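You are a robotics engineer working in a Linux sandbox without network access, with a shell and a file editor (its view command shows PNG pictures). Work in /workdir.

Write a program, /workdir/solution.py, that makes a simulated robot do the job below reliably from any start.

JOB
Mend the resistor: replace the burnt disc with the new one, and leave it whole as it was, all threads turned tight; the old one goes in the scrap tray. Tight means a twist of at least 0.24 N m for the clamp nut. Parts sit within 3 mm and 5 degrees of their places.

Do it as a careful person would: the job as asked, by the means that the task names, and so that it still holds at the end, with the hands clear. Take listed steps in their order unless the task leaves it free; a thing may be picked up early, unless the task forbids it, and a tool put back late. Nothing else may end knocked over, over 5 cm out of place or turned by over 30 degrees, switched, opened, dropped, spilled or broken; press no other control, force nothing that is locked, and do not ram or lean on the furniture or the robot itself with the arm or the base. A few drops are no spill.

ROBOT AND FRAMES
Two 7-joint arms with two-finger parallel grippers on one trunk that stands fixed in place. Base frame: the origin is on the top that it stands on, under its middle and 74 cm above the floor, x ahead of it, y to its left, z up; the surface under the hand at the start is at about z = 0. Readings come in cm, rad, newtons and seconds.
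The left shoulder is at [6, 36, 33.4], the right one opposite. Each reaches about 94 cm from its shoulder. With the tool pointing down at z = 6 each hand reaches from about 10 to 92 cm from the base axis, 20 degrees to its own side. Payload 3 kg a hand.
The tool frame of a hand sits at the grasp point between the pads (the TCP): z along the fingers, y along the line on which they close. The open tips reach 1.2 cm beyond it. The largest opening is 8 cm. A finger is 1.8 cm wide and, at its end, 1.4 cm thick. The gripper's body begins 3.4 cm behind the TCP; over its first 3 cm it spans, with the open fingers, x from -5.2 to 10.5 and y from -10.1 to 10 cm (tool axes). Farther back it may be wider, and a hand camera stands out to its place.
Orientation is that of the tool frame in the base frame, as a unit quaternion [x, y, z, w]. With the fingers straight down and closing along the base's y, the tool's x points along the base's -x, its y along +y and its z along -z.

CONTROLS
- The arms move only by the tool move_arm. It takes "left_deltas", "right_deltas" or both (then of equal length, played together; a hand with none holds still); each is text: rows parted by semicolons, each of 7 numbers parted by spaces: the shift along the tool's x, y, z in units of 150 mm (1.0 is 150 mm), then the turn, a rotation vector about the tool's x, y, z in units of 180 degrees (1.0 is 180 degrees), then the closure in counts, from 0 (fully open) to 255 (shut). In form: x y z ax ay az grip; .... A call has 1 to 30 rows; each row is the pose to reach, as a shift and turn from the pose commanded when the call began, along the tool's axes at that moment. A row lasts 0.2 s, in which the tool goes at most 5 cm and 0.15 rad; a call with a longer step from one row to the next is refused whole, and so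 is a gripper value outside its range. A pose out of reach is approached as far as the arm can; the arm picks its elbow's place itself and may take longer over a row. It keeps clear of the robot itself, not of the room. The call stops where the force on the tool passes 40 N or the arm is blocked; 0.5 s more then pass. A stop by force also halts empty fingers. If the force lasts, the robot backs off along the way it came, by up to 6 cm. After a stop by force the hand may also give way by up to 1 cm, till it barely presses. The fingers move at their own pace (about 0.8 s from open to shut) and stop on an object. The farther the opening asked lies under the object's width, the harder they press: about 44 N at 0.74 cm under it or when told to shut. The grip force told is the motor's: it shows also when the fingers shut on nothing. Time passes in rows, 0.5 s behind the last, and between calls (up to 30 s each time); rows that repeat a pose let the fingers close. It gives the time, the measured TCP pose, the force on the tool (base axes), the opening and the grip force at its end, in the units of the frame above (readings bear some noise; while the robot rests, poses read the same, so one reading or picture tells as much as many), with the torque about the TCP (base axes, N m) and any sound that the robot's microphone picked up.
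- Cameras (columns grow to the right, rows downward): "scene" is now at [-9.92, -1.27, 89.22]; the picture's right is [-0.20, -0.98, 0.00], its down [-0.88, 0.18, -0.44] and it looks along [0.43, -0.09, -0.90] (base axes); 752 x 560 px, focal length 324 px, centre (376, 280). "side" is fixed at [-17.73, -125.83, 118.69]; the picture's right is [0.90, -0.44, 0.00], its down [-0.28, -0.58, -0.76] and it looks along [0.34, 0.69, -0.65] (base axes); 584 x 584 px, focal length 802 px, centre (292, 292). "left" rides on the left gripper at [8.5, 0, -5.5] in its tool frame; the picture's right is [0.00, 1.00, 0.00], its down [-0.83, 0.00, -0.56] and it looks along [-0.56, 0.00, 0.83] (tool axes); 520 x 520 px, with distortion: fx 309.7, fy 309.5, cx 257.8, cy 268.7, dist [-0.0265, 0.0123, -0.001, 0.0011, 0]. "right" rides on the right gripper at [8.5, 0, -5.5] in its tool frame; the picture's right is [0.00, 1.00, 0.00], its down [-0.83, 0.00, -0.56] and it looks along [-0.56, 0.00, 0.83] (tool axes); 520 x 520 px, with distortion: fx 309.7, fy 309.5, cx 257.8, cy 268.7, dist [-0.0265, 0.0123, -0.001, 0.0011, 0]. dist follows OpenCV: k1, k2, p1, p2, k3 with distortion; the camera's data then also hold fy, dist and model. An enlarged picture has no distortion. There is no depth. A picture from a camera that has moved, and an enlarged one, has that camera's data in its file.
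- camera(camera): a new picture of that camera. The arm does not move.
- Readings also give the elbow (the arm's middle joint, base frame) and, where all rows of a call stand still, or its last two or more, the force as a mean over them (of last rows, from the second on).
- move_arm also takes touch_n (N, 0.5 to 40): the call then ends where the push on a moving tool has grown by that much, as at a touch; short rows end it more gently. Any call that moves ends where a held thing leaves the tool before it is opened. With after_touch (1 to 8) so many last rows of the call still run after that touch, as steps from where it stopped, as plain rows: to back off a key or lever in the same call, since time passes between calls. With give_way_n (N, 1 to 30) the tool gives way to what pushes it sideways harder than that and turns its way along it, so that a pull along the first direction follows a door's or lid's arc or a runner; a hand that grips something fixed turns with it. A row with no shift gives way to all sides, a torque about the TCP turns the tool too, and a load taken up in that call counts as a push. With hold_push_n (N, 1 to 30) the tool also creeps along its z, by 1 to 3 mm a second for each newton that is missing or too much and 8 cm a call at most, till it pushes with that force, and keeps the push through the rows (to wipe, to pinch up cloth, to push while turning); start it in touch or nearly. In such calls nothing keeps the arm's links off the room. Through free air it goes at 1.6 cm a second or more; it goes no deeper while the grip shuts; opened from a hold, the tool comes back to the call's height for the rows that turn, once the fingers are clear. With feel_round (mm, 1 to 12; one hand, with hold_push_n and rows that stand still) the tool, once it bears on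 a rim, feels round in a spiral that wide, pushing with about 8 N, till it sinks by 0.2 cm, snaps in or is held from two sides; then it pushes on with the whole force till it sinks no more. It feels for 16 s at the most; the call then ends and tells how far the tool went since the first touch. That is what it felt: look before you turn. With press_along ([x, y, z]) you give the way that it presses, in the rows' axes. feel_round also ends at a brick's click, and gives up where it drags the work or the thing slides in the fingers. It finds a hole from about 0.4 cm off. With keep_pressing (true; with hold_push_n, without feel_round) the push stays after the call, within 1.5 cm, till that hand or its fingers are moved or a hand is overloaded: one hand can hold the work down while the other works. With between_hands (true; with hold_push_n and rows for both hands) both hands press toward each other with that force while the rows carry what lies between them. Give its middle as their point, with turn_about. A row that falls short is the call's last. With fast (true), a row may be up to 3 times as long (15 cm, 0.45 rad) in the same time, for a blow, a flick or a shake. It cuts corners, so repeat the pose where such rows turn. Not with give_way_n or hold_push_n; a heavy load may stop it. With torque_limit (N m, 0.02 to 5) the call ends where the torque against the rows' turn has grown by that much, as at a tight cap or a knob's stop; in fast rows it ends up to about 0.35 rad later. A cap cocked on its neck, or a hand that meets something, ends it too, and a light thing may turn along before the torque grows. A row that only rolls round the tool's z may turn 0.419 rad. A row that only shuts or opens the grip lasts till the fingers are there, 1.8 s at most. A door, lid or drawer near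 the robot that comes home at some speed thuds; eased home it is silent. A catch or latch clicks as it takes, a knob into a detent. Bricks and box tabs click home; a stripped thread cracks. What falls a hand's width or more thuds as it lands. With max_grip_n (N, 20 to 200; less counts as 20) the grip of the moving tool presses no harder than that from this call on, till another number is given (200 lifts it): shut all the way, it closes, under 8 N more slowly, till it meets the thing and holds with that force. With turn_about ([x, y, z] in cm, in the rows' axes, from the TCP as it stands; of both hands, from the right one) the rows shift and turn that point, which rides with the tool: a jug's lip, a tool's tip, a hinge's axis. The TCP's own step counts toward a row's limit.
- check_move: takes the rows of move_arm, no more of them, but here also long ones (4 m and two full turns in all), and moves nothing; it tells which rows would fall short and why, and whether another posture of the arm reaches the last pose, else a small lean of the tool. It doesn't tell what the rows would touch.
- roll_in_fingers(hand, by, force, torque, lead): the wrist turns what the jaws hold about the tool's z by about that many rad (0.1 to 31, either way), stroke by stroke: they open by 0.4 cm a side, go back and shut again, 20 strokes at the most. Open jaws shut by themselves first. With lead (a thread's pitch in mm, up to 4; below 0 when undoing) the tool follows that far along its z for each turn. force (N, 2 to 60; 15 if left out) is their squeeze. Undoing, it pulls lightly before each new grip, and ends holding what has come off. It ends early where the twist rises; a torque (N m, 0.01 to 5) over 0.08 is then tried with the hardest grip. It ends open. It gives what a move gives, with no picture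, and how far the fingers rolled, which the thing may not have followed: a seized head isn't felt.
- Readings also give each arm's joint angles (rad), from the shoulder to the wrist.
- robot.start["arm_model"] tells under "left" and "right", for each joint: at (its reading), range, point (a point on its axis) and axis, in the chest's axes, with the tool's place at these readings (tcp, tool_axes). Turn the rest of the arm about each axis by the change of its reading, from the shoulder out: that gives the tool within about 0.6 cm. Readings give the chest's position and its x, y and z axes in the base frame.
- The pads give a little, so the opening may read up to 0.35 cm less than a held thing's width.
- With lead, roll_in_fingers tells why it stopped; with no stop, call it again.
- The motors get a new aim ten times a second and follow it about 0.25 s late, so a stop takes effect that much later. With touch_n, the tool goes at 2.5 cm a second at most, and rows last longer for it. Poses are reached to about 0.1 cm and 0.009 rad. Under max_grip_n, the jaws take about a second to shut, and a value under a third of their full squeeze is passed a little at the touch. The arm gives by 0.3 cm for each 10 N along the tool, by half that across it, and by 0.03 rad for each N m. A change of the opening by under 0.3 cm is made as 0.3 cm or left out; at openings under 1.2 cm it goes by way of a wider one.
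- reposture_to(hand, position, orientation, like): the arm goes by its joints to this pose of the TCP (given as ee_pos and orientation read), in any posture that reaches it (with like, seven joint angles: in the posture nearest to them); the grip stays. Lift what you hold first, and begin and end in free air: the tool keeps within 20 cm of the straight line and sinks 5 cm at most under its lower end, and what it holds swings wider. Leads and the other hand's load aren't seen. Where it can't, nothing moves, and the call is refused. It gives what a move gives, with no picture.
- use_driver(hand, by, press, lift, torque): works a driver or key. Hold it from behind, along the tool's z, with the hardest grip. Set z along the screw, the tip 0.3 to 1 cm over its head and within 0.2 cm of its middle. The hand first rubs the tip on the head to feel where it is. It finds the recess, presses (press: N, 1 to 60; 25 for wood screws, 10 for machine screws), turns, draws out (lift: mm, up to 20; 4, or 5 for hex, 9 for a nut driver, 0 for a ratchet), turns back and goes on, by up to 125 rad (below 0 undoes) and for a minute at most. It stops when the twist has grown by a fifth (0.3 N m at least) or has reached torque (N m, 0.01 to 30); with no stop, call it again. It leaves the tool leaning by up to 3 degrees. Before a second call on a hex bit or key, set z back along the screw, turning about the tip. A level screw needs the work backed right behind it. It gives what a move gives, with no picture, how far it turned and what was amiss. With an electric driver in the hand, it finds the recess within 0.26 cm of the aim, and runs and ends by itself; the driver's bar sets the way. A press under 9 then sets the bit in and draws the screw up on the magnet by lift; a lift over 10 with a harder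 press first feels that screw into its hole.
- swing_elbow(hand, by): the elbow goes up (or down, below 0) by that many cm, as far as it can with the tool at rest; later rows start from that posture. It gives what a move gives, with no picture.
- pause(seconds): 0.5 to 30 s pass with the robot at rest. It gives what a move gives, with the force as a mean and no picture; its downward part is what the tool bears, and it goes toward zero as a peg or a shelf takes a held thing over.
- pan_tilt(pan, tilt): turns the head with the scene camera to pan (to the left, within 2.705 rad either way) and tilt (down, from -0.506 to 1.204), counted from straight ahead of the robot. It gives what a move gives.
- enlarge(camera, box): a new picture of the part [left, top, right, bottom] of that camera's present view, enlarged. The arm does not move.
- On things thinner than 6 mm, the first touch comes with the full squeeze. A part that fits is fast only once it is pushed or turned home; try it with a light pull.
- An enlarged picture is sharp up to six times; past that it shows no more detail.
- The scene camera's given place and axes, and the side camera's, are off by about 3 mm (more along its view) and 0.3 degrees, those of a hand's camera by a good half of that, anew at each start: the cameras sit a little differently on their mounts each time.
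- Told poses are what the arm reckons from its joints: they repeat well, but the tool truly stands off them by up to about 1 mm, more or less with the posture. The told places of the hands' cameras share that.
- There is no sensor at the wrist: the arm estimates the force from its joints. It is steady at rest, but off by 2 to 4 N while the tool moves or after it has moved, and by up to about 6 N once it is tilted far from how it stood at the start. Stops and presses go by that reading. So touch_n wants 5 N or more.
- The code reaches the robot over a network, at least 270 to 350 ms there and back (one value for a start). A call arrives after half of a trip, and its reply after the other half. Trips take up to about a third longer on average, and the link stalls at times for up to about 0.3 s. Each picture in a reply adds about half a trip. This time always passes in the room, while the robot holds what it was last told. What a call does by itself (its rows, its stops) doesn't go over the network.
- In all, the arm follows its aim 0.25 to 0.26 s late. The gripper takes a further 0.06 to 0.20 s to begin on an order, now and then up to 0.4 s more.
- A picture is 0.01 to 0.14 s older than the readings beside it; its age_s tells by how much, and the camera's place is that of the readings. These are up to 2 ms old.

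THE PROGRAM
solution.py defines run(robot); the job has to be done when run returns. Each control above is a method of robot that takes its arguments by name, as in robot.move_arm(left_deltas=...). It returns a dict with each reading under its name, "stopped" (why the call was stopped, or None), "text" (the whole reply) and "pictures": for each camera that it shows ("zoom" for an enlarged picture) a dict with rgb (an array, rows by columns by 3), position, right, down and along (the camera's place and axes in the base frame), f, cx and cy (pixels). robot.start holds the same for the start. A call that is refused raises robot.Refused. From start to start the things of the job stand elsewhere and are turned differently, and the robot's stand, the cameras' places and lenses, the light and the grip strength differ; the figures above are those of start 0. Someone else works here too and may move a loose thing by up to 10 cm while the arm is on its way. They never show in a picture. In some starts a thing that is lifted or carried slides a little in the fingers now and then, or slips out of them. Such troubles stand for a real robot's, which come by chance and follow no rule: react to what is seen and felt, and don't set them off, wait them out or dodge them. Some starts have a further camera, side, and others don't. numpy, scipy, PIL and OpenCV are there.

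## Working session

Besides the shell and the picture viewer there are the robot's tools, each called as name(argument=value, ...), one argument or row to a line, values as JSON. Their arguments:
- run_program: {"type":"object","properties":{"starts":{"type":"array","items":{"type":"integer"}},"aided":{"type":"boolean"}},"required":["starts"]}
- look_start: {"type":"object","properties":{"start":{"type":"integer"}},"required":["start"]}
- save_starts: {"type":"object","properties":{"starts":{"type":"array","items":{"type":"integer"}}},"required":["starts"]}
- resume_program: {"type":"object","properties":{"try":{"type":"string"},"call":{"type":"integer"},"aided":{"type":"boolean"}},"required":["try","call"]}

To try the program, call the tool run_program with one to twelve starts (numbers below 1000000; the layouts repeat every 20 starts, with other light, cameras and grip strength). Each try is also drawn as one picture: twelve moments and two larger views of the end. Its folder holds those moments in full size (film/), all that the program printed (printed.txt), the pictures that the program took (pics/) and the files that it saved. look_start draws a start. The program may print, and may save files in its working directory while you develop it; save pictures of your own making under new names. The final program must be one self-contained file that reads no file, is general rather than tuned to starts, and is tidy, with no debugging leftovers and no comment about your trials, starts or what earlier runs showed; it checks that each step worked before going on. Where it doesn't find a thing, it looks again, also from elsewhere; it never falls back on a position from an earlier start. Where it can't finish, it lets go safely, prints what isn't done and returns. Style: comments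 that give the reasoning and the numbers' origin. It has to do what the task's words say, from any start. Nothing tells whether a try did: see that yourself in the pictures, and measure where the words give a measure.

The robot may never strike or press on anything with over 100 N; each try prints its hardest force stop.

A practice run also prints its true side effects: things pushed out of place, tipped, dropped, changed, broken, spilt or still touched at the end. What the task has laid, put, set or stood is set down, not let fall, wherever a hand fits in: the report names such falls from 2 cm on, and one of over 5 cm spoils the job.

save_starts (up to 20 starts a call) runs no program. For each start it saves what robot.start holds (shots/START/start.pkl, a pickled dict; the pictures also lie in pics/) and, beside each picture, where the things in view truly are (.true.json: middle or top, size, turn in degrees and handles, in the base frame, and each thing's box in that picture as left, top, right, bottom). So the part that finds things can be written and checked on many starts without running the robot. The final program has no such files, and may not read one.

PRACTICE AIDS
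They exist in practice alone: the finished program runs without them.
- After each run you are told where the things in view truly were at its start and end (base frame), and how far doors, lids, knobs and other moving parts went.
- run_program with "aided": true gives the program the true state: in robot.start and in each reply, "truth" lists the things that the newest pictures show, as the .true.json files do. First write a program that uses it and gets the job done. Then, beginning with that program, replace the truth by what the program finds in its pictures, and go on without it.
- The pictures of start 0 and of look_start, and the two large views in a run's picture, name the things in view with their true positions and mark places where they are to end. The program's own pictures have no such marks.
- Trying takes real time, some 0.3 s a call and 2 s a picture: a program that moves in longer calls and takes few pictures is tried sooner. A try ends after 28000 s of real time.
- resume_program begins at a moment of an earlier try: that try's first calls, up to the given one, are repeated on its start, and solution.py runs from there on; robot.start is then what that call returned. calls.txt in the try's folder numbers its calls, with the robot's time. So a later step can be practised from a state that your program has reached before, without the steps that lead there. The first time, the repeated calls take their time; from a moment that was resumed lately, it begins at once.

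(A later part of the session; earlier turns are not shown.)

```bash
cd /workdir && cat src/a_head.py src/b_vision.py
```

```text
"""Replace the burnt disc of the pulse resistor.

The nut is undone, the parts above the burnt disc are lifted off the rod and set on the mat, the
burnt disc goes into the scrap tray, and the new disc and the other parts go back in their order.
The head camera finds things to about a centimetre. The hand cameras then measure them to a few
tenths of a millimetre, by fitting each part's known outline to the edges in the picture.

Lengths are in cm, in the base frame. Angles of the tool (yaw, lean) are in degrees.
"""
from contextlib import suppress
from dataclasses import dataclass
from itertools import product

import cv2
import numpy as np
from scipy.spatial.transform import Rotation

UP = np.array([0.0, 0.0, 1.0])


class Setback(Exception):
    """A step did not work; it is tried again after a new look at everything."""


class Trouble(Exception):
    """The job cannot go on."""


# ----------------------------------------------------------------------------------------------
# The things of the job. Sizes are those of the parts, as measured in close-up pictures.
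# ----------------------------------------------------------------------------------------------

@dataclass(frozen=True)
class Kind:
    """A round part. Heights count from its underside."""
    radius: float
    height: float
    drums: tuple     # its solid body, as cylinders (radius, from height, to height)
    rings: tuple     # the circles that show as edges (radius, height)
    colour: str      # of its flat faces; the rims mirror the mat
    hold: float      # TCP height of an upright hand: the fingertips stay off what lies under it

    @property
    def shape(self):
        return self.drums, self.rings


BORE = 0.55
NUT = Kind(1.66, 1.9, ((1.0, 0.0, 0.5), (1.66, 0.5, 1.9)),      # a 12-sided knob on a collar
           ((1.66, 0.5), (1.66, 1.9), (0.41, 1.9)), "dark", 1.65)
UPTURNED = Kind(1.66, 1.9, ((1.66, 0.0, 1.4), (1.0, 1.4, 1.9)),     # the nut, collar uppermost
                ((1.66, 0.0), (1.66, 1.4), (1.0, 1.9), (0.41, 1.9)), "dark", 1.45)
PLATE = Kind(2.0, 1.2, ((2.0, 0.0, 1.2),), ((2.0, 0.0), (2.0, 1.2), (BORE, 1.2)), "brass", 1.45)
FIN = Kind(2.72, 1.4, ((2.72, 0.0, 1.4),), ((2.72, 0.0), (2.72, 1.4), (BORE, 1.4)), "grey", 1.45)
DISC_BODY = ((2.2, 0.1, 2.1), (2.1, 0.0, 2.2))                  # its edges are chamfered by 1 mm
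DISC_EDGES = ((2.2, 0.1), (2.2, 2.1), (2.1, 2.2), (BORE, 2.2))
DISC = Kind(2.2, 2.2, DISC_BODY, DISC_EDGES, "grey", 2.15)
BURNT = Kind(2.2, 2.2, DISC_BODY, DISC_EDGES, "dark", 2.15)

SEAT = 5.0                                            # the stack begins this high, on the insulator
ROD_TOP = 17.1
ROD = ((0.5, SEAT, 15.3), (0.36, 15.3, ROD_TOP))      # a sleeve, then an M8 stud
STUD_TIP = ((0.4, ROD_TOP - 0.12), (0.3, ROD_TOP))    # the two edges of its chamfer
PITCH = 0.125
FOOT, TRAY, DISH = (10.0, 13.0, 1.0), (12.0, 13.0, 3.0), (12.0, 13.0, 1.6)   # depth, width, height
LEAFLET = (13.5, 42.0, 26.5)                          # an A3 sheet that leans back by its depth
POLE = 4.0                                            # radius of the head's pole, at the origin
MAT_COLOUR = np.array([70.0, 100.0, 80.0])            # as the cameras show it in plain light


def unit(vector):
    return vector / np.linalg.norm(vector, axis=-1, keepdims=True)


def heading(degrees):
    return np.array([np.cos(np.radians(degrees)), np.sin(np.radians(degrees)), 0.0])


def circle(radius):
    return radius * np.array([heading(degrees) for degrees in range(0, 360, 10)])


def turned(degrees):
    """The matrix of a turn about the upright."""
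    return Rotation.from_rotvec(UP * np.radians(degrees)).as_matrix()


def flat(point):
    return np.array([point[0], point[1], 0.0])


def grid(reach, step):
    """Level offsets on a square grid, out to this reach."""
    line = np.arange(-round(reach / step), round(reach / step) + 1) * step
    x, y = np.meshgrid(line, line, indexing="ij")
    return np.stack([x.ravel(), y.ravel(), np.zeros(x.size)], axis=1)


def on_mat(points, radius):
    """Where a thing of this radius can lie: within the mat, and beside the robot's pole."""
    x, y = points[..., 0], points[..., 1]
    return (x > -5) & (x < 70) & (np.abs(y) < 58) & (np.hypot(x, y) > POLE + radius)
# ----------------------------------------------------------------------------------------------
# Seeing
# ----------------------------------------------------------------------------------------------

GOOD_FIT = 0.7     # a true outline has an edge nearly all along it, a chance one on about half


class View:
    """An enlarged picture (these have no distortion) with its camera."""

    def __init__(self, picture, shift=0.0, gain=1.0):
        # The mat tells the light's strength and tint; where little of it shows, the old gain holds.
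        rgb = np.asarray(picture["rgb"], float)
        greenish = (rgb[..., 1] > 1.15 * rgb[..., 0]) & (rgb[..., 1] > 1.05 * rgb[..., 2])
        self.gain = MAT_COLOUR / np.median(rgb[greenish], 0) if greenish.mean() > 0.15 else gain
        self.rgb = (rgb * self.gain).astype(np.float32)
        self.eye = np.asarray(picture["position"], float) + shift
        self.axes = np.array([picture["right"], picture["down"], picture["along"]], float)
        self.f = picture["f"]
        self.centre = np.array([picture["cx"], picture["cy"]]) - 0.5
        self.size = np.array(self.rgb.shape[1::-1])
        self._blurred = {}

    def pixels(self, points):
        local = (points - self.eye) @ self.axes.T
        return self.centre + self.f * local[..., :2] / np.maximum(local[..., 2:], 0.1)

    def scale(self, point):
        """Pixels per cm at this point."""
        return self.f / max((point - self.eye) @ self.axes[2], 1.0)

    def shows(self, pixels):
        return np.all((pixels >= 2) & (pixels <= self.size - 3), axis=-1)

    def box_round(self, point, radius):
        """The part of this picture to enlarge; beyond six times there is no more detail."""
        half = self.size * np.clip(radius * self.scale(point) / self.size[1], 1 / 12, 1 / 2)
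        middle = np.clip(self.pixels(point), half, self.size - half)
        return np.rint(np.r_[middle - half, middle + half]).astype(int).tolist()

    def read(self, image, pixels):
        column, row = np.moveaxis(np.clip(np.rint(pixels), 0, self.size - 1).astype(int), -1, 0)
        return image[row, column]

    def share_of(self, colour, points):
        return has_colour(self.read(self.rgb, self.pixels(points)), colour).mean()

    def tones(self, blur):
        """The blurred logarithm of the colours: its steps are the same in dim and bright light."""
        blur = round(max(blur, 1.0) * 2) / 2
        if blur not in self._blurred:
            self._blurred[blur] = cv2.GaussianBlur(np.log(self.rgb + 15), (0, 0), blur)
        return self._blurred[blur], blur


def has_colour(rgb, name):
    """Colour classes by channel ratios, which shadows leave nearly unchanged.

    In plain light a sound face is about 110 bright and a burnt one 50: "black" parts the two.
    "grey" and "dark" are wider, for pictures whose exposure is not known.
    """
    r, g, b = np.moveaxis(np.asarray(rgb, float) + 4, -1, 0)
    top, low = np.maximum(np.maximum(r, g), b), np.minimum(np.minimum(r, g), b)
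    mat = (g > 1.22 * r) & (g > 1.02 * b)
    return {"mat": mat,
            "red": r > 2.0 * g,
            "brass": (r > 1.6 * b) & (g > 1.35 * b) & (r < 2.0 * g) & ~mat,
            "grey": (top < 1.45 * low) & (top > 55) & ~mat,
            "white": (top < 1.4 * low) & (low > 120),
            "dark": (top < 92) & ~mat,
            "black": (top < 78) & ~mat}[name]


def frame_about(axis):
    """A rotation matrix whose third column is this axis."""
    first = unit(np.cross(np.eye(3)[np.argmin(np.abs(axis))], axis))
    return np.stack([first, np.cross(axis, first), axis], axis=1)


def in_sight(points, eye, drums):
    """Which points no drum hides from the eye; all in the drums' own frame."""
    ray = eye - points
    rise = np.where(np.abs(ray[:, 2]) < 1e-6, 1e-6, ray[:, 2])
    nearest = -np.sum(points[:, :2] * ray[:, :2], 1) / (np.sum(ray[:, :2] ** 2, 1) + 1e-9)
    seen = np.ones(len(points), bool)
    for radius, low, high in drums:
        # The drum is shrunk by 0.2 mm, so that it does not hide the points on its own skin.
        ends = np.sort([(low + 0.02 - points[:, 2]) / rise, (high - 0.02 - points[:, 2]) / rise], 0)
        first, last = np.maximum(ends[0], 0), np.minimum(ends[1], 1)
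        closest = points[:, :2] + np.clip(nearest, first, last)[:, None] * ray[:, :2]
        seen &= (first >= last) | (np.hypot(*closest.T) > radius - 0.02)
    return seen


def outline(shape, base, axis, eye, spacing=0.15):
    """Points and tangents along those edges of a round body that the eye can see."""
    drums, rings = shape
    frame = frame_about(axis)
    eye = (eye - base) @ frame
    points, tangents = [], []
    for radius, z in rings:
        a = np.linspace(0, 2 * np.pi, int(2 * np.pi * max(radius, 0.9) / spacing), endpoint=False)
        points.append(np.stack([radius * np.cos(a), radius * np.sin(a), np.full_like(a, z)], 1))
        tangents.append(np.stack([-np.sin(a), np.cos(a), np.zeros_like(a)], 1))
    away, bearing = np.hypot(eye[0], eye[1]), np.arctan2(eye[1], eye[0])
    steepness = away / np.linalg.norm(eye - UP * rings[-1][1])
    for radius, low, high in drums:
        if away > radius + 1 and radius > 1:
            z = np.arange(low + 0.2, high - 0.15, spacing / steepness)
            for a in bearing + np.array([-1, 1]) * np.arccos(radius / away):
                points.append(np.outer(z, UP) + radius * np.array([np.cos(a), np.sin(a), 0]))
                tangents.append(np.tile(UP, (len(z), 1)))
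    points, tangents = np.vstack(points), np.vstack(tangents)
    seen = in_sight(points, eye, drums)
    return base + points[seen] @ frame.T, tangents[seen] @ frame.T


def across_edge(view, points, tangents):
    along = unit(view.pixels(points + 0.01 * tangents) - view.pixels(points) + 1e-9)
    return np.stack([-along[:, 1], along[:, 0]], axis=1)


def edge_scores(view, shape, base, axis, offsets, step):
    """For each offset of the body, how well the picture's edges run along its outline (0 to 1)."""
    points, tangents = outline(shape, base, axis, view.eye, spacing=0.3)
    tones, blur = view.tones(0.6 * step * view.scale(points.mean(0)))
    pixels = view.pixels(points + offsets[:, None])

    def step_along(direction):
        ahead, behind = (view.read(tones, pixels + s * blur * direction) for s in (1, -1))
        return np.linalg.norm(ahead - behind, axis=-1)

    # Busy print has steps in all directions; a true edge has none along itself.
    normal = across_edge(view, points, tangents)
    contrast = np.maximum(step_along(normal) - step_along(normal[:, ::-1] * [1, -1]), 0)
    shown = view.shows(pixels)
    count = np.maximum(shown.sum(1), len(points) / 2)
    return np.sum(shown * contrast / (contrast + 0.15), 1) / count


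def nearest_edges(view, pixels, normal, window):
    """How many pixels along each normal the likeliest edge lies, and whether there is one."""
    tones, blur = view.tones(window / 6)
    ticks = np.arange(-int(window) - 2, int(window) + 3)
    line = (pixels[:, None] + ticks[:, None] * normal[:, None]).astype(np.float32)
    profile = cv2.remap(tones, line, None, cv2.INTER_LINEAR, borderMode=cv2.BORDER_REPLICATE)
    slope = np.linalg.norm(np.gradient(profile, axis=1), axis=-1) * (blur + 1)
    before, here, after = slope[:, :-2], slope[:, 1:-1], slope[:, 2:]
    merit = (here >= before) * (here > after) * (here > 0.04) * here / (here + 0.1)
    merit = merit * np.exp(-(ticks[1:-1] / window) ** 2)
    pick = np.arange(len(pixels)), merit.argmax(1)
    bend = before[pick] - 2 * here[pick] + after[pick] - 1e-9
    return ticks[1:-1][pick[1]] + 0.5 * (before[pick] - after[pick]) / bend, merit[pick] > 0


@dataclass
class Fit:
    base: np.ndarray      # middle of the underside
    axis: np.ndarray
    share: float          # of the outline that has an edge on it


def refine(view, shape, base, axis, height_doubt, hinge=None):
    """Draw the outline onto the picture's edges: robust least squares in a narrowing window.

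    The body may shift freely in the level plane, by about height_doubt upward, and, where a hinge
    direction is given, tip about that.
    """
    start, tipped, top = base, 0.0, shape[1][-1][1]
    for window_cm in (0.25, 0.18, 0.12, 0.09, 0.06, 0.05, 0.04):
        points, tangents = outline(shape, base, axis, view.eye)
        shown = view.shows(view.pixels(points))
        if shown.sum() < 40:
            return Fit(base, axis, 0.0)
        points, tangents = points[shown], tangents[shown]
        pivot, pixels = base + top * axis, view.pixels(points)
        scale = view.scale(pivot)
        window = max(window_cm * scale, 2.0)
        normal = across_edge(view, points, tangents)
        miss, found = nearest_edges(view, pixels, normal, window)
        motions = [*np.eye(3), np.zeros(3) if hinge is None else np.cross(hinge, points - pivot)]
        rates = np.stack([np.sum((view.pixels(points + 0.01 * m) - pixels) * normal, 1) / 0.01
                          for m in motions], axis=1)
        # Neighbouring edge points err together, so each counts as if it were 1 mm uncertain.
        prior = (0.1 * scale / np.array([5.0, 5.0, height_doubt, 0.15])) ** 2
        so_far, change = np.r_[base - start, tipped], np.zeros(4)
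        for _ in range(4):
            weight = found / (1 + (3 * (miss - rates @ change) / window) ** 2) ** 2
            change = np.linalg.solve((rates.T * weight) @ rates + np.diag(prior),
                                     (rates.T * weight) @ miss - prior * so_far)
        if hinge is not None:
            axis, tipped = Rotation.from_rotvec(hinge * change[3]).apply(axis), tipped + change[3]
        base = pivot + change[:3] - top * axis
    on_edge = found & (np.abs(miss - rates @ change) < max(0.04 * scale, 1.0))
    return Fit(base, axis, on_edge.mean())


def fit_near(view, shape, base, reach, height_doubt=0.1, axis=UP):
    """The best fits of a body within reach of this place, the likeliest first."""
    step = 0.3
    tiles = grid(max(reach - 2, 0), 5.0)      # the outline changes little within one tile
    offsets = grid(min(reach, 2.4), step)
    peaks = []
    for tile in base + tiles:
        if view.shows(view.pixels(tile + axis * shape[1][-1][1])):
            scores = edge_scores(view, shape, tile, axis, offsets, step)
            for _ in range(2):
                best = offsets[scores.argmax()]
                peaks.append((scores.max(), tile + best))
                scores = scores * (np.linalg.norm(offsets - best, axis=1) > 1.5 * step)
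    peaks.sort(key=lambda peak: -peak[0])
    places = [base] + [place for _, place in peaks[:3 + int(reach / 2)]]
    fits = [refine(view, shape, place, axis, height_doubt) for place in places]
    if height_doubt > 0.1:
        # Nearer or farther along the line of sight, the outline can catch on the wrong edges.
        best = max(fits, key=lambda fit: fit.share).base
        sight = unit(best + axis * shape[1][-1][1] - view.eye)
        fits += [refine(view, shape, best + sight * by, axis, height_doubt)
                 for by in (-0.6, -0.3, 0.3, 0.6)]
    return sorted(fits, key=lambda fit: -fit.share)


def face_of(kind, base):
    """Points on the upper face of a part."""
    return base + UP * kind.height + circle(0.7 * kind.radius)


def sightings(view, kinds, near, reach):
    """Base and kind of such parts within reach of this place, the likeliest first."""
    fits = [(fit, kind) for kind in kinds for fit in fit_near(view, kind.shape, near, reach, 0.3)]
    return [(fit.base, kind) for fit, kind in sorted(fits, key=lambda pair: -pair[0].share)
            if fit.share > GOOD_FIT and view.share_of(kind.colour, face_of(kind, fit.base)) > 0.5]


def rectangle(depth, width, z):
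    """Points round a level rectangle."""
    ticks = np.linspace(-0.5, 0.5, 6)
    border = [(a, b) for a in ticks for b in ticks if max(abs(a), abs(b)) == 0.5]
    return np.array([(a * depth, b * width, z) for a, b in border])


def box_marks(size, colour):
    """Its colour just inside a box's outline, and mat just outside."""
    depth, width, height = size
    inside = [rectangle(depth - inset, width - inset, height / 2) for inset in (1.4, 4.0)]
    return (np.vstack(inside), colour), (rectangle(depth + 2, width + 2, height / 2), "mat")


def leaflet_marks():
    """Paper on the leaning sheet, and mat before its foot and beside its lower half."""
    depth, width, height = LEAFLET

    def on_sheet(ups, acrosses):
        return [((u - 0.5) * depth, a * width, u * height) for u in ups for a in acrosses]

    across = np.linspace(-0.48, 0.48, 9)
    before = [(-depth / 2 - 1.0, a * width, 0) for a in across]
    return ((np.array(on_sheet((0.03, 0.25, 0.5, 0.95), across)), "white"),
            (np.array(before + on_sheet((0.05, 0.15, 0.25, 0.35), (-0.525, 0.525))), "mat"))


def match_marks(view, marks, near, reach):
    """Where on the mat and how turned the marks best meet their colours, and how well (0 to 1)."""
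    layers = [cv2.GaussianBlur(has_colour(view.rgb, name).astype(np.float32), (0, 0),
                               0.4 * view.scale(near)) for _, name in marks]
    yaw, turn = 0.0, 90.0
    for step, turn_step in ((1.5, 10.0), (0.5, 3.0), (0.2, 1.0)):
        places, yaws = near + grid(reach, step), yaw + np.arange(-turn, turn + 0.1, turn_step)
        places = places[on_mat(places, FOOT[1] / 2)]
        scores = np.ones((len(yaws), len(places)))
        for score, angle in zip(scores, yaws):
            for (points, _), layer in zip(marks, layers):
                pixels = view.pixels(places[:, None] + points @ turned(angle).T)
                score *= np.mean(view.read(layer, pixels) * view.shows(pixels), axis=1)
        row, column = np.unravel_index(scores.argmax(), scores.shape)
        near, yaw, reach, turn = places[column], yaws[row], 1.5 * step, turn_step
    return near, yaw, scores.max()
```

```bash
cd /workdir && cat src/c_plan.py src/d_arm.py
```

```text
# ----------------------------------------------------------------------------------------------
# Planning: from which side the hand comes
# ----------------------------------------------------------------------------------------------

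TRAVEL = 22.5      # TCP height on the way: a held disc then passes 2.8 cm over the nut
OVERPASS = 32.0    # the same for the leaflet's top


@dataclass(frozen=True)
class Pose:
    """At lean 0 the fingers point down; with lean the hand tips toward its yaw, camera on top."""
    point: np.ndarray
    yaw: float
    lean: float = 0.0

    @property
    def axes(self):
        return Rotation.from_euler("ZY", [self.yaw, 180 + self.lean], degrees=True).as_matrix()

    def at(self, point):
        return Pose(point, self.yaw, self.lean)

    def at_height(self, z):
        return self.at(flat(self.point) + z * UP)

    def above(self, rise):
        return self.at(self.point + rise * UP)

    def toward(self, other, share):
        return Pose(self.point + share * (other.point - self.point),
                    self.yaw + share * (other.yaw - self.yaw),
                    self.lean + share * (other.lean - self.lean))


def box_gap(beyond):
    """The distance from a box (below 0 inside), from how far a point lies beyond each side."""
    return np.linalg.norm(np.maximum(beyond, 0), axis=-1) + np.minimum(beyond.max(-1), 0)


@dataclass
class Solid:
    """An upright box or round post that the hand has to keep clear of."""
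    centre: np.ndarray        # of its underside
    yaw: float
    size: tuple               # depth, width, height
    radius: float = 0.0       # added on all sides: a post is a box of no depth and width
    hollow: bool = False      # only its walls count

    def level_gap(self, points):
        local = (points - self.centre) @ turned(self.yaw)
        return box_gap(np.abs(local[..., :2]) - np.array(self.size[:2]) / 2) - self.radius

    def gap(self, points):
        level = self.level_gap(points)
        if self.hollow:
            level = np.abs(level + 0.2) - 0.2
        half = self.size[2] / 2
        return box_gap(np.stack([level, np.abs(points[..., 2] - self.centre[2] - half) - half], -1))


def post(centre, radius, height):
    return Solid(np.asarray(centre, float), 0.0, (0.0, 0.0, height), radius)


def leaflet_solids(centre, yaw):
    """The leaning sheet as a flight of steps with a margin; its stand ends 6 cm behind its top."""
    depth, width, height = LEAFLET
    return [Solid(centre + heading(yaw) * (3 + low * depth / 2) + UP * low * height, yaw,
                  ((1 - low) * depth + 6, width, height / 8), radius=1.5)
            for low in np.arange(8) / 8]


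def hand_balls(opening):
    """The hand as balls (x, y, z, radius) in the tool frame, from its given sizes and pictures."""
    fingers = [(0, side * (opening / 2 + out), z, radius)
               for side in (-1, 1) for out, z, radius in ((0.7, 0.2, 1.0), (1.2, -2.0, 1.4))]
    palm = [(x, y, -4.6, 1.2) for x in (-1, 1) for y in np.linspace(-9, 9, 9)]
    ridge = [(x, y, z, 1.05) for x, z in ((-2.9, -4.8), (-4.4, -5.2))      # opposite the camera
             for y in np.linspace(-7, 7, 9)]
    body = [(0, y, -8.5, 3.2) for y in np.linspace(-7, 7, 5)]
    camera = [(8.8, 0, -6.2, 2.3), (5.5, 0, -9.0, 2.0)]
    wrist = [(0, 0, z, 4.6) for z in (-13, -17, -21, -25)]
    return np.array(fingers + palm + ridge + body + camera + wrist, float)


class Linkage:
    """The arm's joints, worked out for many postures at once."""

    def __init__(self, start, side):
        self.model = {key: np.array(item, float) for key, item in start["arm_model"][side].items()}
        self.chest = (np.array(start["chest position"], float),
                      np.array(start["chest axes"], float).T)

    def forward(self, angles):
        """The TCP, the tool's axes, and each joint's point and axis."""
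        shift, turn = (np.repeat([part], len(angles), axis=0) for part in self.chest)
        joints, axes = [], []
        for point, axis, change in zip(self.model["point"], unit(self.model["axis"]),
                                       (angles - self.model["at"]).T):
            joints.append(shift + turn @ point)
            axes.append(turn @ axis)
            turn = turn @ Rotation.from_rotvec(np.outer(change, axis)).as_matrix()
            shift = joints[-1] - turn @ point
        return (shift + turn @ self.model["tcp"], turn @ self.model["tool_axes"].T,
                np.stack(joints, axis=1), np.stack(axes, axis=1))

    def leeway(self, angles):
        """How far each joint is from its nearer stop, in rad."""
        low, high = self.model["range"].T
        return np.minimum(angles - low, high - angles)

    def reach(self, angles, points, tools):
        """Damped least squares toward these poses; gives the angles and the miss in cm."""
        lever = 30.0      # cm per rad, to weigh turns against shifts
        low, high = self.model["range"].T
        for _ in range(12):
            tcp, tool, joints, axes = self.forward(angles)
            twist = Rotation.from_matrix(tools @ tool.transpose(0, 2, 1)).as_rotvec()
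            error = np.hstack([(points - tcp) / lever, twist])[..., None]
            shifts = np.cross(axes, tcp[:, None] - joints) / lever
            rates = np.dstack([shifts, axes]).transpose(0, 2, 1)
            inverse = np.linalg.solve(rates @ rates.transpose(0, 2, 1) + 1e-3 * np.eye(6),
                                      rates).transpose(0, 2, 1)
            # The spare freedom goes to keeping off the stops and keeping the elbow up.
            wish = 0.2 * np.sign(low + high - 2 * angles) * np.exp(-4 * self.leeway(angles))
            wish[:, 2] -= 0.05 * angles[:, 2]
            change = wish + (inverse @ (error - rates @ wish[..., None]))[..., 0]
            change /= np.maximum(np.abs(change).max(axis=1, keepdims=True) / 0.2, 1)
            angles = np.clip(angles + change, low, high)
        return angles, lever * np.linalg.norm(error[..., 0], axis=1)

    def rehearse(self, angles, ways, opening, solids):
        """For each way (a list of poses): the least gap to any solid, and the least leeway."""
        angles = np.tile(angles, (len(ways), 1))
        balls = hand_balls(opening)
        # The forearm is 12 cm thick, and the arm may put it 2 cm from where it is reckoned here.
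        # Toward the wrist it bulges to one side, where the sixth joint's housing stands out 13 cm.
        up, out = np.array([(0, 0), (0.25, 0), (0.5, 0), (0, 8), (0.25, 5)]).T[..., None]
        radii = np.r_[balls[:, 3], np.full(len(up), 8.0)]
        gap, leeway = np.full((2, len(ways)), np.inf)
        for poses in zip(*ways):
            points = np.array([pose.point for pose in poses])
            tools = np.array([pose.axes for pose in poses])
            angles, miss = self.reach(angles, points, tools)
            _, _, joints, axes = self.forward(angles)
            elbow, wrist = joints[:, 3:4], joints[:, 5:6]
            forearm = wrist + up * (elbow - wrist) + out * axes[:, 5:6]
            hand = points[:, None] + balls[:, :3] @ tools.transpose(0, 2, 1)
            centres = np.hstack([hand, forearm])
            gaps = [(solid.gap(centres) - radii).min(axis=1) for solid in solids]
            gap = np.min([gap, forearm[..., 2].min(axis=1) - radii[-1], *gaps], axis=0)
            leeway = np.minimum(leeway, np.where(miss < 1.0, self.leeway(angles).min(axis=1), -1))
        return gap, leeway


# ----------------------------------------------------------------------------------------------
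# Moving
# ----------------------------------------------------------------------------------------------

ROW_SHIFT, ROW_TURN, ROW_ROLL = 4.5, 0.135, 0.4   # cm and rad: a little under the limits of a row
CALL_ROWS = 23                                    # keeps the turn of one call under 180 degrees
TOUCH = 6.0                                       # N: above the 2 to 4 N by which the reading errs
GIVE = 0.03                                       # cm for each N along the tool
STILL = (0, 0, 0), (0, 0, 0)                      # a row without shift or turn


class Arm:
    """One arm with its gripper and hand camera."""

    def __init__(self, robot, side):
        self.robot, self.side, self.reply = robot, side, robot.start
        self.linkage = Linkage(robot.start, side)
        self.shoulder = self.linkage.model["point"][0]
        self.first_view = View(robot.start["pictures"][side])
        self.first_point, self.first_axes = self.point, self.axes
        self.first_angles = self.reading("joint angles")
        self.aim = self.point                # where the TCP is told to be; rows count from there
        self.camera_error = np.zeros(3)      # by this it sees things out of place (tool frame)
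        self.camera_gain = self.first_view.gain
        self.opening = float(self.reading("gripper_width"))
        self.held_width = 0.0
        self.hurdles = []                    # solids as high as the leaflet

    def reading(self, name):
        return np.array(self.reply[f"{self.side}_{name}"], float)

    @property
    def point(self):
        return self.reading("ee_pos")

    @property
    def axes(self):
        return Rotation.from_quat(self.reading("orientation")).as_matrix()

    def bearing(self, point):
        """The direction from the shoulder to a point, in degrees."""
        x, y, _ = point - self.shoulder
        return np.degrees(np.arctan2(y, x))

    @property
    def pose(self):
        """The measured pose. Its yaw counts on past 180 degrees: the last joint tells how far."""
        model, (_, across, along) = self.linkage.model, self.axes.T
        wrist = self.reading("joint angles")[6] * (model["axis"][6] @ model["tool_axes"][2])
        roughly = self.bearing(self.point) - np.degrees(wrist)
        yaw = roughly + (np.degrees(np.arctan2(-across[0], across[1])) - roughly + 180) % 360 - 180
        return Pose(self.point, yaw, np.degrees(np.arctan2(-along @ heading(yaw), -along[2])))

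    def rows_to(self, poses):
        """These poses as rows: a shift in cm and a turn in rad, along the tool's present axes."""
        point, axes, turn, rows = self.aim, self.axes, np.zeros(3), []
        for pose in poses:
            # Past half a turn, the rotation vector has to grow on instead of flipping over.
            short = Rotation.from_matrix(axes.T @ pose.axes).as_rotvec()
            long = short - 2 * np.pi * unit(short + 1e-12)
            turn = short if np.linalg.norm(short - turn) < np.linalg.norm(long - turn) else long
            rows.append(((pose.point - point) @ axes, turn))
        return rows

    def deltas(self, rows):
        closure = round(255 * max(1 - self.opening / 8, 0))
        lines = [" ".join(f"{n:.5f}" for n in (*np.divide(shift, 15), *np.divide(turn, np.pi)))
                 for shift, turn in rows]
        return {f"{self.side}_deltas": "; ".join(f"{line} {closure}" for line in lines)}

    def can_follow(self, poses):
        """Whether the joints allow this way, and it keeps clear of the robot itself."""
        return "fall short" not in self.robot.check_move(**self.deltas(self.rows_to(poses)))["text"]

    def play(self, rows, **options):
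        """Run rows; True unless an asked touch or twist ended them."""
        self.reply = self.robot.move_arm(**self.deltas(rows), **options)
        self.aim = self.point
        if self.reading("gripper_width") < self.held_width - 0.8:
            self.held_width = 0.0
            raise Setback("the part slipped out of the fingers")
        if self.reply["stopped"] and not options:
            raise Setback(f"the arm was stopped ({self.reply['stopped']})")
        return not self.reply["stopped"]

    def play_on_the_spot(self, rows, **options):
        """The same, but keeping count of the aim: a load holds the TCP up to 5 mm off it."""
        aim = self.aim + self.axes @ rows[-1][0]
        if free := self.play(rows, **options):
            self.aim = aim
        return free

    def move(self, *goals, step=ROW_SHIFT, **options):
        """Go straight through these poses; True unless an asked touch ended the move."""
        goals = list(goals)
        while goals:
            poses = [self.pose.at(self.aim)]
            while goals and len(poses) <= CALL_ROWS:
                last, goal, room = poses[-1], goals[0], CALL_ROWS + 1 - len(poses)
                turn = np.radians(np.hypot(goal.yaw - last.yaw, goal.lean - last.lean))
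                shift = np.linalg.norm(goal.point - last.point)
                count = int(max(shift / step, turn / ROW_TURN)) + 1
                poses += [last.toward(goal, (row + 1) / count) for row in range(min(count, room))]
                if count <= room:
                    goals.pop(0)
            if not self.play(self.rows_to(poses[1:]), **options):
                return False
            if not options and np.linalg.norm(self.point - poses[-1].point) > 1.0:
                raise Setback("the arm fell short of a pose")
        return True

    def feel_to(self, goal, touch_n):
        """Go there by feel; False if something bars the way. A single touch may be a misreading."""
        return any(self.move(goal, touch_n=touch_n) for _ in range(4))

    def way_to(self, goal):
        """Up, across over everything on the mat, and down; in steps short enough to be checked."""
        up, across = (pose.at_height(max(pose.point[2], TRAVEL)) for pose in (self.pose, goal))
        way = [up.toward(across, k / 8) for k in range(9)]
        for hurdle in self.hurdles:
            # The hand's body reaches 11 cm to the side, so it is up before it comes that near.
            gaps = hurdle.level_gap(np.array([pose.point for pose in way]))
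            heights = np.interp(gaps, (12, 18), (OVERPASS, TRAVEL))
            way = [pose.at_height(max(pose.point[2], z)) for pose, z in zip(way, heights)]
        return way + [way[-1].toward(goal, 0.5), goal]

    def travel(self, goal):
        self.move(*self.way_to(goal))

    def get_up(self):
        """Rise by feel; where the folded arm bars the way, step away from the shoulder first."""
        for _ in range(4):
            pose = self.pose
            untouched = self.move(pose.at_height(max(pose.point[2], TRAVEL)), touch_n=TOUCH)
            if self.point[2] > TRAVEL - 2:
                return
            if untouched:
                outward = heading(self.bearing(self.point))
                self.move(self.pose.at(self.point + 2 * outward), touch_n=TOUCH)

    def reposture(self, goal):
        """Go to this pose by the joints, in the posture that the arm began in, if it can."""
        with suppress(self.robot.Refused):
            self.reply = self.robot.reposture_to(
                hand=self.side, position=goal.point.tolist(), like=self.first_angles.tolist(),
                orientation=Rotation.from_matrix(goal.axes).as_quat().tolist())
            self.aim = self.point

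    def roll(self, degrees, step=ROW_ROLL, **options):
        """Turn about the fingers' own direction; pointing down, above 0 is anticlockwise."""
        angle = np.radians(degrees)
        turns = np.linspace(0, -angle, int(abs(angle) / step) + 2)
        return self.play_on_the_spot([((0, 0, 0), (0, 0, turn)) for turn in turns], **options)

    def press(self, force):
        """Bear down on what the upright hand holds, by aiming as much deeper as the arm gives."""
        self.play_on_the_spot([((0, 0, GIVE * (force - self.reading("force")[2])), (0, 0, 0))])

    def relax(self):
        """Stop pressing, by aiming at where the hand is."""
        self.move(self.pose)

    def feel_for_hole(self):
        """Press the held part straight down, and spiral round until it slides on."""
        down = (-UP @ self.axes).tolist()
        self.play([STILL, STILL], hold_push_n=8, feel_round=4, press_along=down)

    def open(self, width):
        self.opening, self.held_width = width, 0.0
        self.play_on_the_spot([STILL])

    def grip(self, width):
        """Shut the fingers; True if they stop on a thing of this width (the pads give a little)."""
        self.open(0.0)
        if -0.5 < self.reading("gripper_width") - width < 0.2:
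            self.held_width = width
        return self.held_width > 0

    def look(self, point, radius):
        """An enlarged picture of what lies within this radius of a point."""
        as_at_first = self.first_point + self.first_axes @ ((point - self.point) @ self.axes)
        box = self.first_view.box_round(as_at_first, radius)
        reply = self.robot.enlarge(camera=self.side, box=box)
        view = View(reply["pictures"]["zoom"], -self.axes @ self.camera_error, self.camera_gain)
        self.camera_gain = view.gain
        return view
```

```bash
cd /workdir && sed -n 1,360p src/e_job.py
```

```text
# ----------------------------------------------------------------------------------------------
# The job
# ----------------------------------------------------------------------------------------------

HOME = np.array([36.0, 54.0, 44.0])   # of the left hand (the right opposite): off the head's view
MIDDLE = np.array([35.0, 0.0, 0.0])   # of the mat
PALM = 3.4          # from the TCP back to the gripper's body
LEAN = 37.0         # low on the rod the palm would hit its tip; leaning, it passes 5 mm behind it
TRAY_LEAN = 30.0    # steeper, so that the hand's ridge stays 1 cm over the tray's rim
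FULL_LEAN = 52.0    # on the mat, the ridge then stays 5 mm over it
BACK_LEAN = -25.0   # the same for the camera's side
FLOOR = 0.4         # of the tray and of the dish
HOVER = 7.0         # from this far over its goal the hand takes its last look
PLAY = 1.4          # the open fingers stand this much wider than the part
SLIDE = 1.6         # how far a part can slide down the fingers before it drops out
NEAR_ROBOT = 16.0   # nothing is set down at a smaller x: the arms' columns stand there
FOLDED = 37.0       # nearer than this to its shoulder, the arm's elbow is close to its stop
STRETCHED = 82.0    # farther than this from its shoulder, even the leaning hand does not get
PUSHED = 10.0       # how far somebody may move a loose thing
STACK_FIT = 0.5     # lower than GOOD_FIT: the rings have play, which costs a true fit many edges
TRIES = 8           # of each step

# The least gap (cm) and leeway of the joints (rad) on a way. The narrow one, a last resort, uses up
# the margin round the stack. Where no leeway is asked, the robot's own check of the way decides.
ROOMY, CLEAR, NARROW = (0.8, 0.3), (0.0, -np.inf), (-0.8, -np.inf)

TIGHT = 0.24        # N m, as the job asks
TWIST_DOUBT = 0.1   # N m: how well the twist can be measured
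NUT_PLAY = 0.9      # the fingers open by this much between two strokes
THREAD = 6 * PITCH  # the nut's way from where the thread takes to where it meets the plate
STROKE = 288.0      # degrees: what the wrist can turn, with 20 to spare at either end
FIRST_TURN = 160.0  # degrees: enough for the thread to hold the nut
BY_FEEL = 110.0     # degrees: more than the count of the turns can be out by
PUSH = 15.0         # N down on the nut: the loose foot then stands 0.7 N m instead of 0.45
LIGHT_PUSH = 10.0   # N: keeps the foot from rocking while the nut runs free


@dataclass(eq=False)
class Part:
    name: str
    kind: Kind
    where: str = "rod"           # or "mat" (the dish counts as that), "hand", "tray" or "lost"
    base: np.ndarray = None      # middle of its underside where it lies on the mat, or was lost
    raised: float = 0.0          # the nut, over its seat on the rod
    lean: float = 0.0            # of the hand that holds it level
    bad_yaws: tuple = ()         # from where the hand failed to get it or to see it

    @property
    def width(self):
        return 2 * self.kind.radius

    def hold(self, lean):
        """The TCP's place from its underside. A leaning finger's corner hangs 1.5 cm under it."""
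        return UP * (max(self.kind.height - 0.3, 1.65) if lean else self.kind.hold)

    def lean_at(self, seat):
        """The lean that the hand needs to hold it at this height on the rod."""
        return 0.0 if seat + self.kind.hold + PALM > ROD_TOP + 0.5 else LEAN


class Job:
    def __init__(self, robot):
        self.robot = robot
        self.arm, self.idle_arm = Arm(robot, "right"), Arm(robot, "left")
        self.head = View(robot.start["pictures"]["scene"])
        self.stack = [Part(name, kind) for name, kind in (      # the order that the leaflet shows
            ("lowest disc", DISC), ("lower fin", FIN), ("middle disc", DISC), ("upper fin", FIN),
            ("top disc", DISC), ("pressure plate", PLATE), ("clamp nut", NUT))]
        self.nut, self.new_disc = self.stack[-1], Part("new disc", DISC, "mat")
        self.parts = self.stack + [self.new_disc]
        self.rod = self.foot = self.tray = self.dish = self.leaflet = None
        self.bad_spots = []      # on the mat, where a part could not be set down or taken as wanted

    def mend(self):
        self.persist(self.get_ready)
        self.persist(self.calibrate)
        taken_off = []
        while not self.persist(self.burnt_is_on_top):
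            taken_off.append(self.stack[-1])
            self.persist(self.bring, self.stack[-1], "mat")
        self.persist(self.bring, self.stack[-1], "tray")
        for part in [self.new_disc] + taken_off[::-1]:
            self.persist(self.bring, part, "rod")
        self.persist(self.tighten)
        self.go_home()

    def get_ready(self):
        self.idle_arm.travel(Pose(HOME, 0.0))
        self.survey()

    def persist(self, step, *arguments):
        """Do a step. After a setback, see anew where everything stands, and go on from there."""
        for tried in range(TRIES):
            try:
                if tried:
                    self.free_the_hand()
                    self.survey()
                return step(*arguments)
            except Setback as setback:
                print(f"Setback: {setback}.")
        raise Trouble(f"a step failed {TRIES} times")

    def bring(self, part, goal):
        """Get a part to the mat, the tray or the rod, stage by stage from wherever it is."""
        for _ in range(TRIES):
            if part.where == goal:
                return
            if part.where == "lost":
                self.search(part)
            elif part.where == "rod":
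                self.lift_off(part)
            elif part.where == "mat":
                self.pick_up(part, part.lean_at(self.top) if goal == "rod" else LEAN)
            else:
                {"mat": self.park, "tray": self.scrap, "rod": self.mount}[goal](part)
        raise Setback(f"the {part.name} does not get to the {goal}")

    @property
    def held(self):
        return next((part for part in self.parts if part.where == "hand"), None)

    def free_the_hand(self):
        """Keep a part that is safely in the hand; else open, so as not to drag the resistor."""
        if part := self.held:
            point = self.arm.point
            at_rod = np.linalg.norm(flat(point) - self.rod) < 1.5 and point[2] < ROD_TOP + 1.3
            if at_rod or not self.arm.held_width:
                part.where, part.base = "lost", flat(point)
        if not self.held:
            self.arm.open(max(self.arm.opening, 2 * FIN.radius + PLAY))

    def go_home(self):
        """Take the hand out of the head's view, and the arm out of any awkward posture."""
        home = Pose(HOME * [1, -1, 1], 0.0, self.held.lean if self.held else 0.0)
        if self.arm.can_follow(self.arm.way_to(home)):
            self.arm.travel(home)
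        else:
            self.arm.get_up()
        if self.arm.point[2] > TRAVEL - 2:
            self.arm.reposture(home)

    # ---- Knowing where things are ----

    def overviews(self, near, radius):
        """Pictures of this part of the mat: from the head, then from the hand in three places."""
        self.go_home()
        reply = self.robot.enlarge(camera="scene", box=self.head.box_round(near, radius))
        yield View(reply["pictures"]["zoom"], gain=self.head.gain)
        for y in (-25.0, 0.0, 22.0):
            self.arm.travel(Pose(np.array([38.0, y, 40.0]), 0.0, LEAN))      # the camera looks down
            yield self.arm.look(near, radius)

    def survey(self):
        """Find the resistor, the tray, the dish and the leaflet."""
        wanted = {"resistor": box_marks(FOOT, "dark"), "tray": box_marks(TRAY, "red"),
                  "dish": box_marks(DISH, "white"), "leaflet": leaflet_marks()}
        found = {}
        for view in self.overviews(MIDDLE, 48.0):
            for name in list(wanted):
                *place, score = match_marks(view, wanted[name], MIDDLE, 55.0)
                if score > 0.35:
                    found[name] = place
                    del wanted[name]
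            if not wanted:
                break
        else:
            raise Trouble(f"the {' and the '.join(wanted)} could not be found")
        self.foot = Solid(*found["resistor"], FOOT)
        self.tray = Solid(*found["tray"], TRAY, hollow=True)
        self.dish = Solid(*found["dish"], DISH, hollow=True)
        self.leaflet = leaflet_solids(*found["leaflet"])
        self.arm.hurdles = self.leaflet[-1:]
        # What the hand camera has measured is kept, unless it is off by more than a survey can be.
        if self.rod is None or np.linalg.norm(self.rod - self.foot.centre) > 1.8:
            self.rod = self.foot.centre
        if self.new_disc.base is None:
            self.new_disc.base = self.dish.centre + FLOOR * UP

    def floor_under(self, point):
        if self.foot.level_gap(point) < 0:
            return FOOT[2]
        return FLOOR if min(self.dish.level_gap(point), self.tray.level_gap(point)) < 0 else 0.0

    def solids(self, but=None, stack=True):
        """All that the hand could knock against, except what it is after."""
        posts = [post(part.base, part.kind.radius, part.kind.height) for part in self.parts
                 if part.where == "mat" and part is not but]
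        if stack:
            posts.append(post(self.rod, 3.5, 17.5))
        return [self.foot, self.tray, self.dish, *self.leaflet, *posts]

    @property
    def top(self):
        """The height at which the next part will lie on the rod."""
        return SEAT + sum(part.kind.height for part in self.stack)

    def fit_stack(self, height_doubt=0.05):
        """Look at the stack: where it stands, if it is as it ought to be now; and the picture."""
        drums, rings, z = list(ROD), [], SEAT
        for part in self.stack:
            z += part.raised
            drums += [(r, z + low, z + high) for r, low, high in part.kind.drums]
            rings += [(r, z + height) for r, height in part.kind.rings]
            z += part.kind.height
        view = self.arm.look(self.rod + UP * (z - 1), 5.0)
        fit = fit_near(view, (drums, rings), self.rod, 2.0, height_doubt)[0]
        if fit.share < STACK_FIT:
            raise Setback("the stack is not where or as it should be")
        return fit.base, view

    def measure_rod(self):
        """Measure where the rod stands now: its foot is loose, and slides under small forces."""
        base, view = self.fit_stack()
        # The rings have 0.5 mm of play, so the stud's own tip tells best where the rod is.
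        tip = refine(view, (ROD, STUD_TIP), flat(base), UP, 0.01)
        trusted = tip.share > GOOD_FIT and np.linalg.norm(flat(tip.base - base)) < 0.1
        self.rod = flat(tip.base if trusted and self.nut.where != "rod" else base)
        return view

    def calibrate(self):
        """See the stack from opposite sides: the camera's error cancels in the mean of the two."""
        seen = []
        for turn in (90, 180, 0):
            self.arm.travel(Pose(self.rod + UP * TRAVEL, self.stroke_yaw + turn))
            seen.append((self.fit_stack(height_doubt=0.3)[0], self.arm.axes))
            self.rod = flat(seen[-1][0])
        self.rod = flat(seen[1][0] + seen[2][0]) / 2
        errors = np.array([(base - self.rod) @ axes for base, axes in seen])
        if np.ptp(errors[:, :2], axis=0).max() > 0.2:
            raise Setback("the resistor moved while it was measured")
        self.arm.camera_error = errors.mean(axis=0)

    def locate(self, part):
        """See from close by where the part lies, near its noted place."""
        near = flat(part.base) + UP * self.floor_under(part.base)
        view = self.arm.look(near + UP * part.kind.height / 2, part.kind.radius + 2.5)
        seen = sightings(view, [NUT, UPTURNED] if part is self.nut else [part.kind], near, 2.4)
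        if not seen:
            part.where = "lost"
            raise Setback(f"the {part.name} is not where it was")
        base, part.kind = seen[0]
        part.base = base if abs(base[2] - near[2]) > 0.25 else flat(base) + near[2] * UP
        on_red = view.share_of("red", part.base + circle(part.kind.radius + 0.6)) > 0.4
        part.where = "tray" if part.kind is BURNT and on_red else "mat"

    def search(self, part):
        """Find a part that slipped away or was moved: on the rod, near its last place, anywhere."""
        others = [other.base for other in self.parts if other.where in ("mat", "tray")]
        for near, reach in ((flat(part.base), 13.0), (MIDDLE, 45.0)):
            if np.linalg.norm(near - self.rod) < reach and self.fell_on_rod(part):
                return
            for view in self.overviews(near, reach + 3):
                for base, _ in sightings(view, [part.kind], near, reach):
                    taken = any(np.linalg.norm(flat(base - other)) < 2.0 for other in others)
                    if on_mat(base, part.kind.radius) and not taken:
                        part.where, part.base = "mat", base
                        return
        raise Setback(f"the {part.name} could not be found")

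    def shows_on_rod(self, kind, height):
        """Look whether a part of this kind lies at this height on the rod."""
        seat = self.rod + UP * height
        seen = sightings(self.arm.look(seat, 5.0), [kind], seat, 1.0)
        return bool(seen) and np.linalg.norm((seen[0][0] - seat) / [0.8, 0.8, 0.4]) < 1

    def fell_on_rod(self, part):
        """Look whether the part lies in its place on the rod, and note it if so."""
        raised = THREAD if part is self.nut else 0.0
        pose = self.pose_at_rod(part, self.top)
        self.arm.travel(pose.at_height(TRAVEL))
        if self.shows_on_rod(part.kind, self.top + raised):
            part.where, part.raised = "rod", raised
            self.stack.append(part)
        else:
            part.bad_yaws += (pose.yaw,)      # the next look is from another side
        return part.where == "rod"

    # ---- Choosing poses ----

    def lookout(self, pose, place):
        """Where the hand stops to look before it goes down; drawn back, to see past a held part."""
        above = pose.at_height(TRAVEL) if place in ("rod", "tray") else pose.above(HOVER)
        back = (7.0 if pose.lean else 2.0) if self.held else 0.0
        return above.at(above.point + back * heading(pose.yaw))

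    def visit(self, pose, place):
        """The way to a pose by its lookout, and straight up again."""
        lookout, above = self.lookout(pose, place), pose.above(HOVER)
        down = [lookout.toward(above, 0.5), above, above.toward(pose, 0.5), pose]
        if place == "open mat":      # there the hand is to tip to and fro
            down += [Pose(pose.point, pose.yaw, lean) for lean in (BACK_LEAN, 15.0, FULL_LEAN)]
        up = [pose.toward(pose.at_height(TRAVEL + 3), k / 6) for k in range(1, 7)]
        return self.arm.way_to(lookout) + down + up

    def grips(self, part, base, lean, ahead=0.0):
        """Poses from all sides that hold the part at this place, or that far toward the hand."""
        return [Pose(base + part.hold(lean) + ahead * heading(yaw), yaw, lean)
                for yaw in self.stroke_yaw + np.arange(-15, 315, 15)]

    def best_of(self, poses, part, place, room=CLEAR):
        """The pose with most room for hand and joints; None if the hand can't get in and out."""
        ways = [self.visit(pose, place) for pose in poses]
        yaws = np.array([pose.yaw for pose in poses])
        angles, solids = self.arm.reading("joint angles"), self.solids(part, stack=place != "rod")
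        gap, leeway = self.arm.linkage.rehearse(angles, ways, part.width + PLAY, solids)
        # Room beyond 1 cm and 0.5 rad is worth nothing more; then the shortest turn decides.
        merit = np.minimum(gap, 1) + np.sqrt(np.clip(leeway, 0, 0.5)) - (leeway < 0.01)
        merit -= np.abs(yaws - self.arm.pose.yaw) / 1000
        merit -= 0.4 * sum(np.abs(yaws - bad) < 20 for bad in part.bad_yaws)
        free = (gap > room[0]) & (leeway > room[1])
        for best in np.argsort(-merit):
            if free[best] and self.arm.can_follow(ways[best]):
                return poses[best]
        return None

    def pose_at_rod(self, part, seat):
        if part is self.nut:
            return Pose(self.rod + UP * seat + part.hold(0.0), self.stroke_yaw + STROKE)
        pose = self.best_of(self.grips(part, self.rod + UP * seat, part.lean_at(seat)), part, "rod")
        if pose is None:
            raise Setback("the hand cannot get at the rod")
        return pose

    def free_spot(self, part, next_lean, place):
        """A pose that sets the held part on bare mat, where it can be taken up with that lean."""
        spots = self.rod + (grid(55.0, 5.0) if place == "open mat" else grid(30.0, 3.0))
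        spots = spots[on_mat(spots + 5 * unit(spots - MIDDLE), 0.0) & (spots[:, 0] > NEAR_ROBOT)]
        shunned = self.solids() + [post(spot, 0.0, 0.0) for spot in self.bad_spots]
        gaps = np.min([solid.level_gap(spots) for solid in shunned], axis=0)
        spots = spots[gaps > part.kind.radius + 3.5]
        # Best near the resistor, but where the hand still gets at it after somebody has pushed it
        # aside. For that it has to be 17 cm from the other arm's column and 7 cm from the leaflet.
        own, other = (np.linalg.norm(spots - flat(arm.shoulder), axis=1)
                      for arm in (self.arm, self.idle_arm))
        lacks = [FOLDED - own, own + PUSHED - STRETCHED,
                 17 + PUSHED - other, 7 + PUSHED - self.leaflet[0].level_gap(spots)]
        cramped = np.maximum(lacks, 0).sum(axis=0)
        spots = spots[np.argsort(np.linalg.norm(spots - self.rod, axis=1) + 4 * cramped)]
        for room, spot in product((ROOMY, CLEAR), spots[:80]):
            pose = self.best_of(self.grips(part, spot, part.lean), part, place, room)
            anew = self.grips(part, spot, next_lean)
            if pose and (next_lean == part.lean or self.best_of(anew, part, "mat", room)):
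                return pose
        raise Setback(f"there is no room for the {part.name}")

    # ---- Taking ----

    def hover_over_top(self, yaw=None):
        """Bring the open hand over the top part; gives the pose that grips it, and a picture."""
        part = self.stack[-1]
        pose = self.pose_at_rod(part, self.top - part.kind.height + part.raised)
        pose = Pose(pose.point, pose.yaw if yaw is None else yaw, pose.lean)
        self.arm.opening = part.width + PLAY
        self.arm.travel(pose.at_height(TRAVEL))
        view = self.measure_rod()
        return pose.at(self.rod + UP * pose.point[2]), view

    def burnt_is_on_top(self):
```

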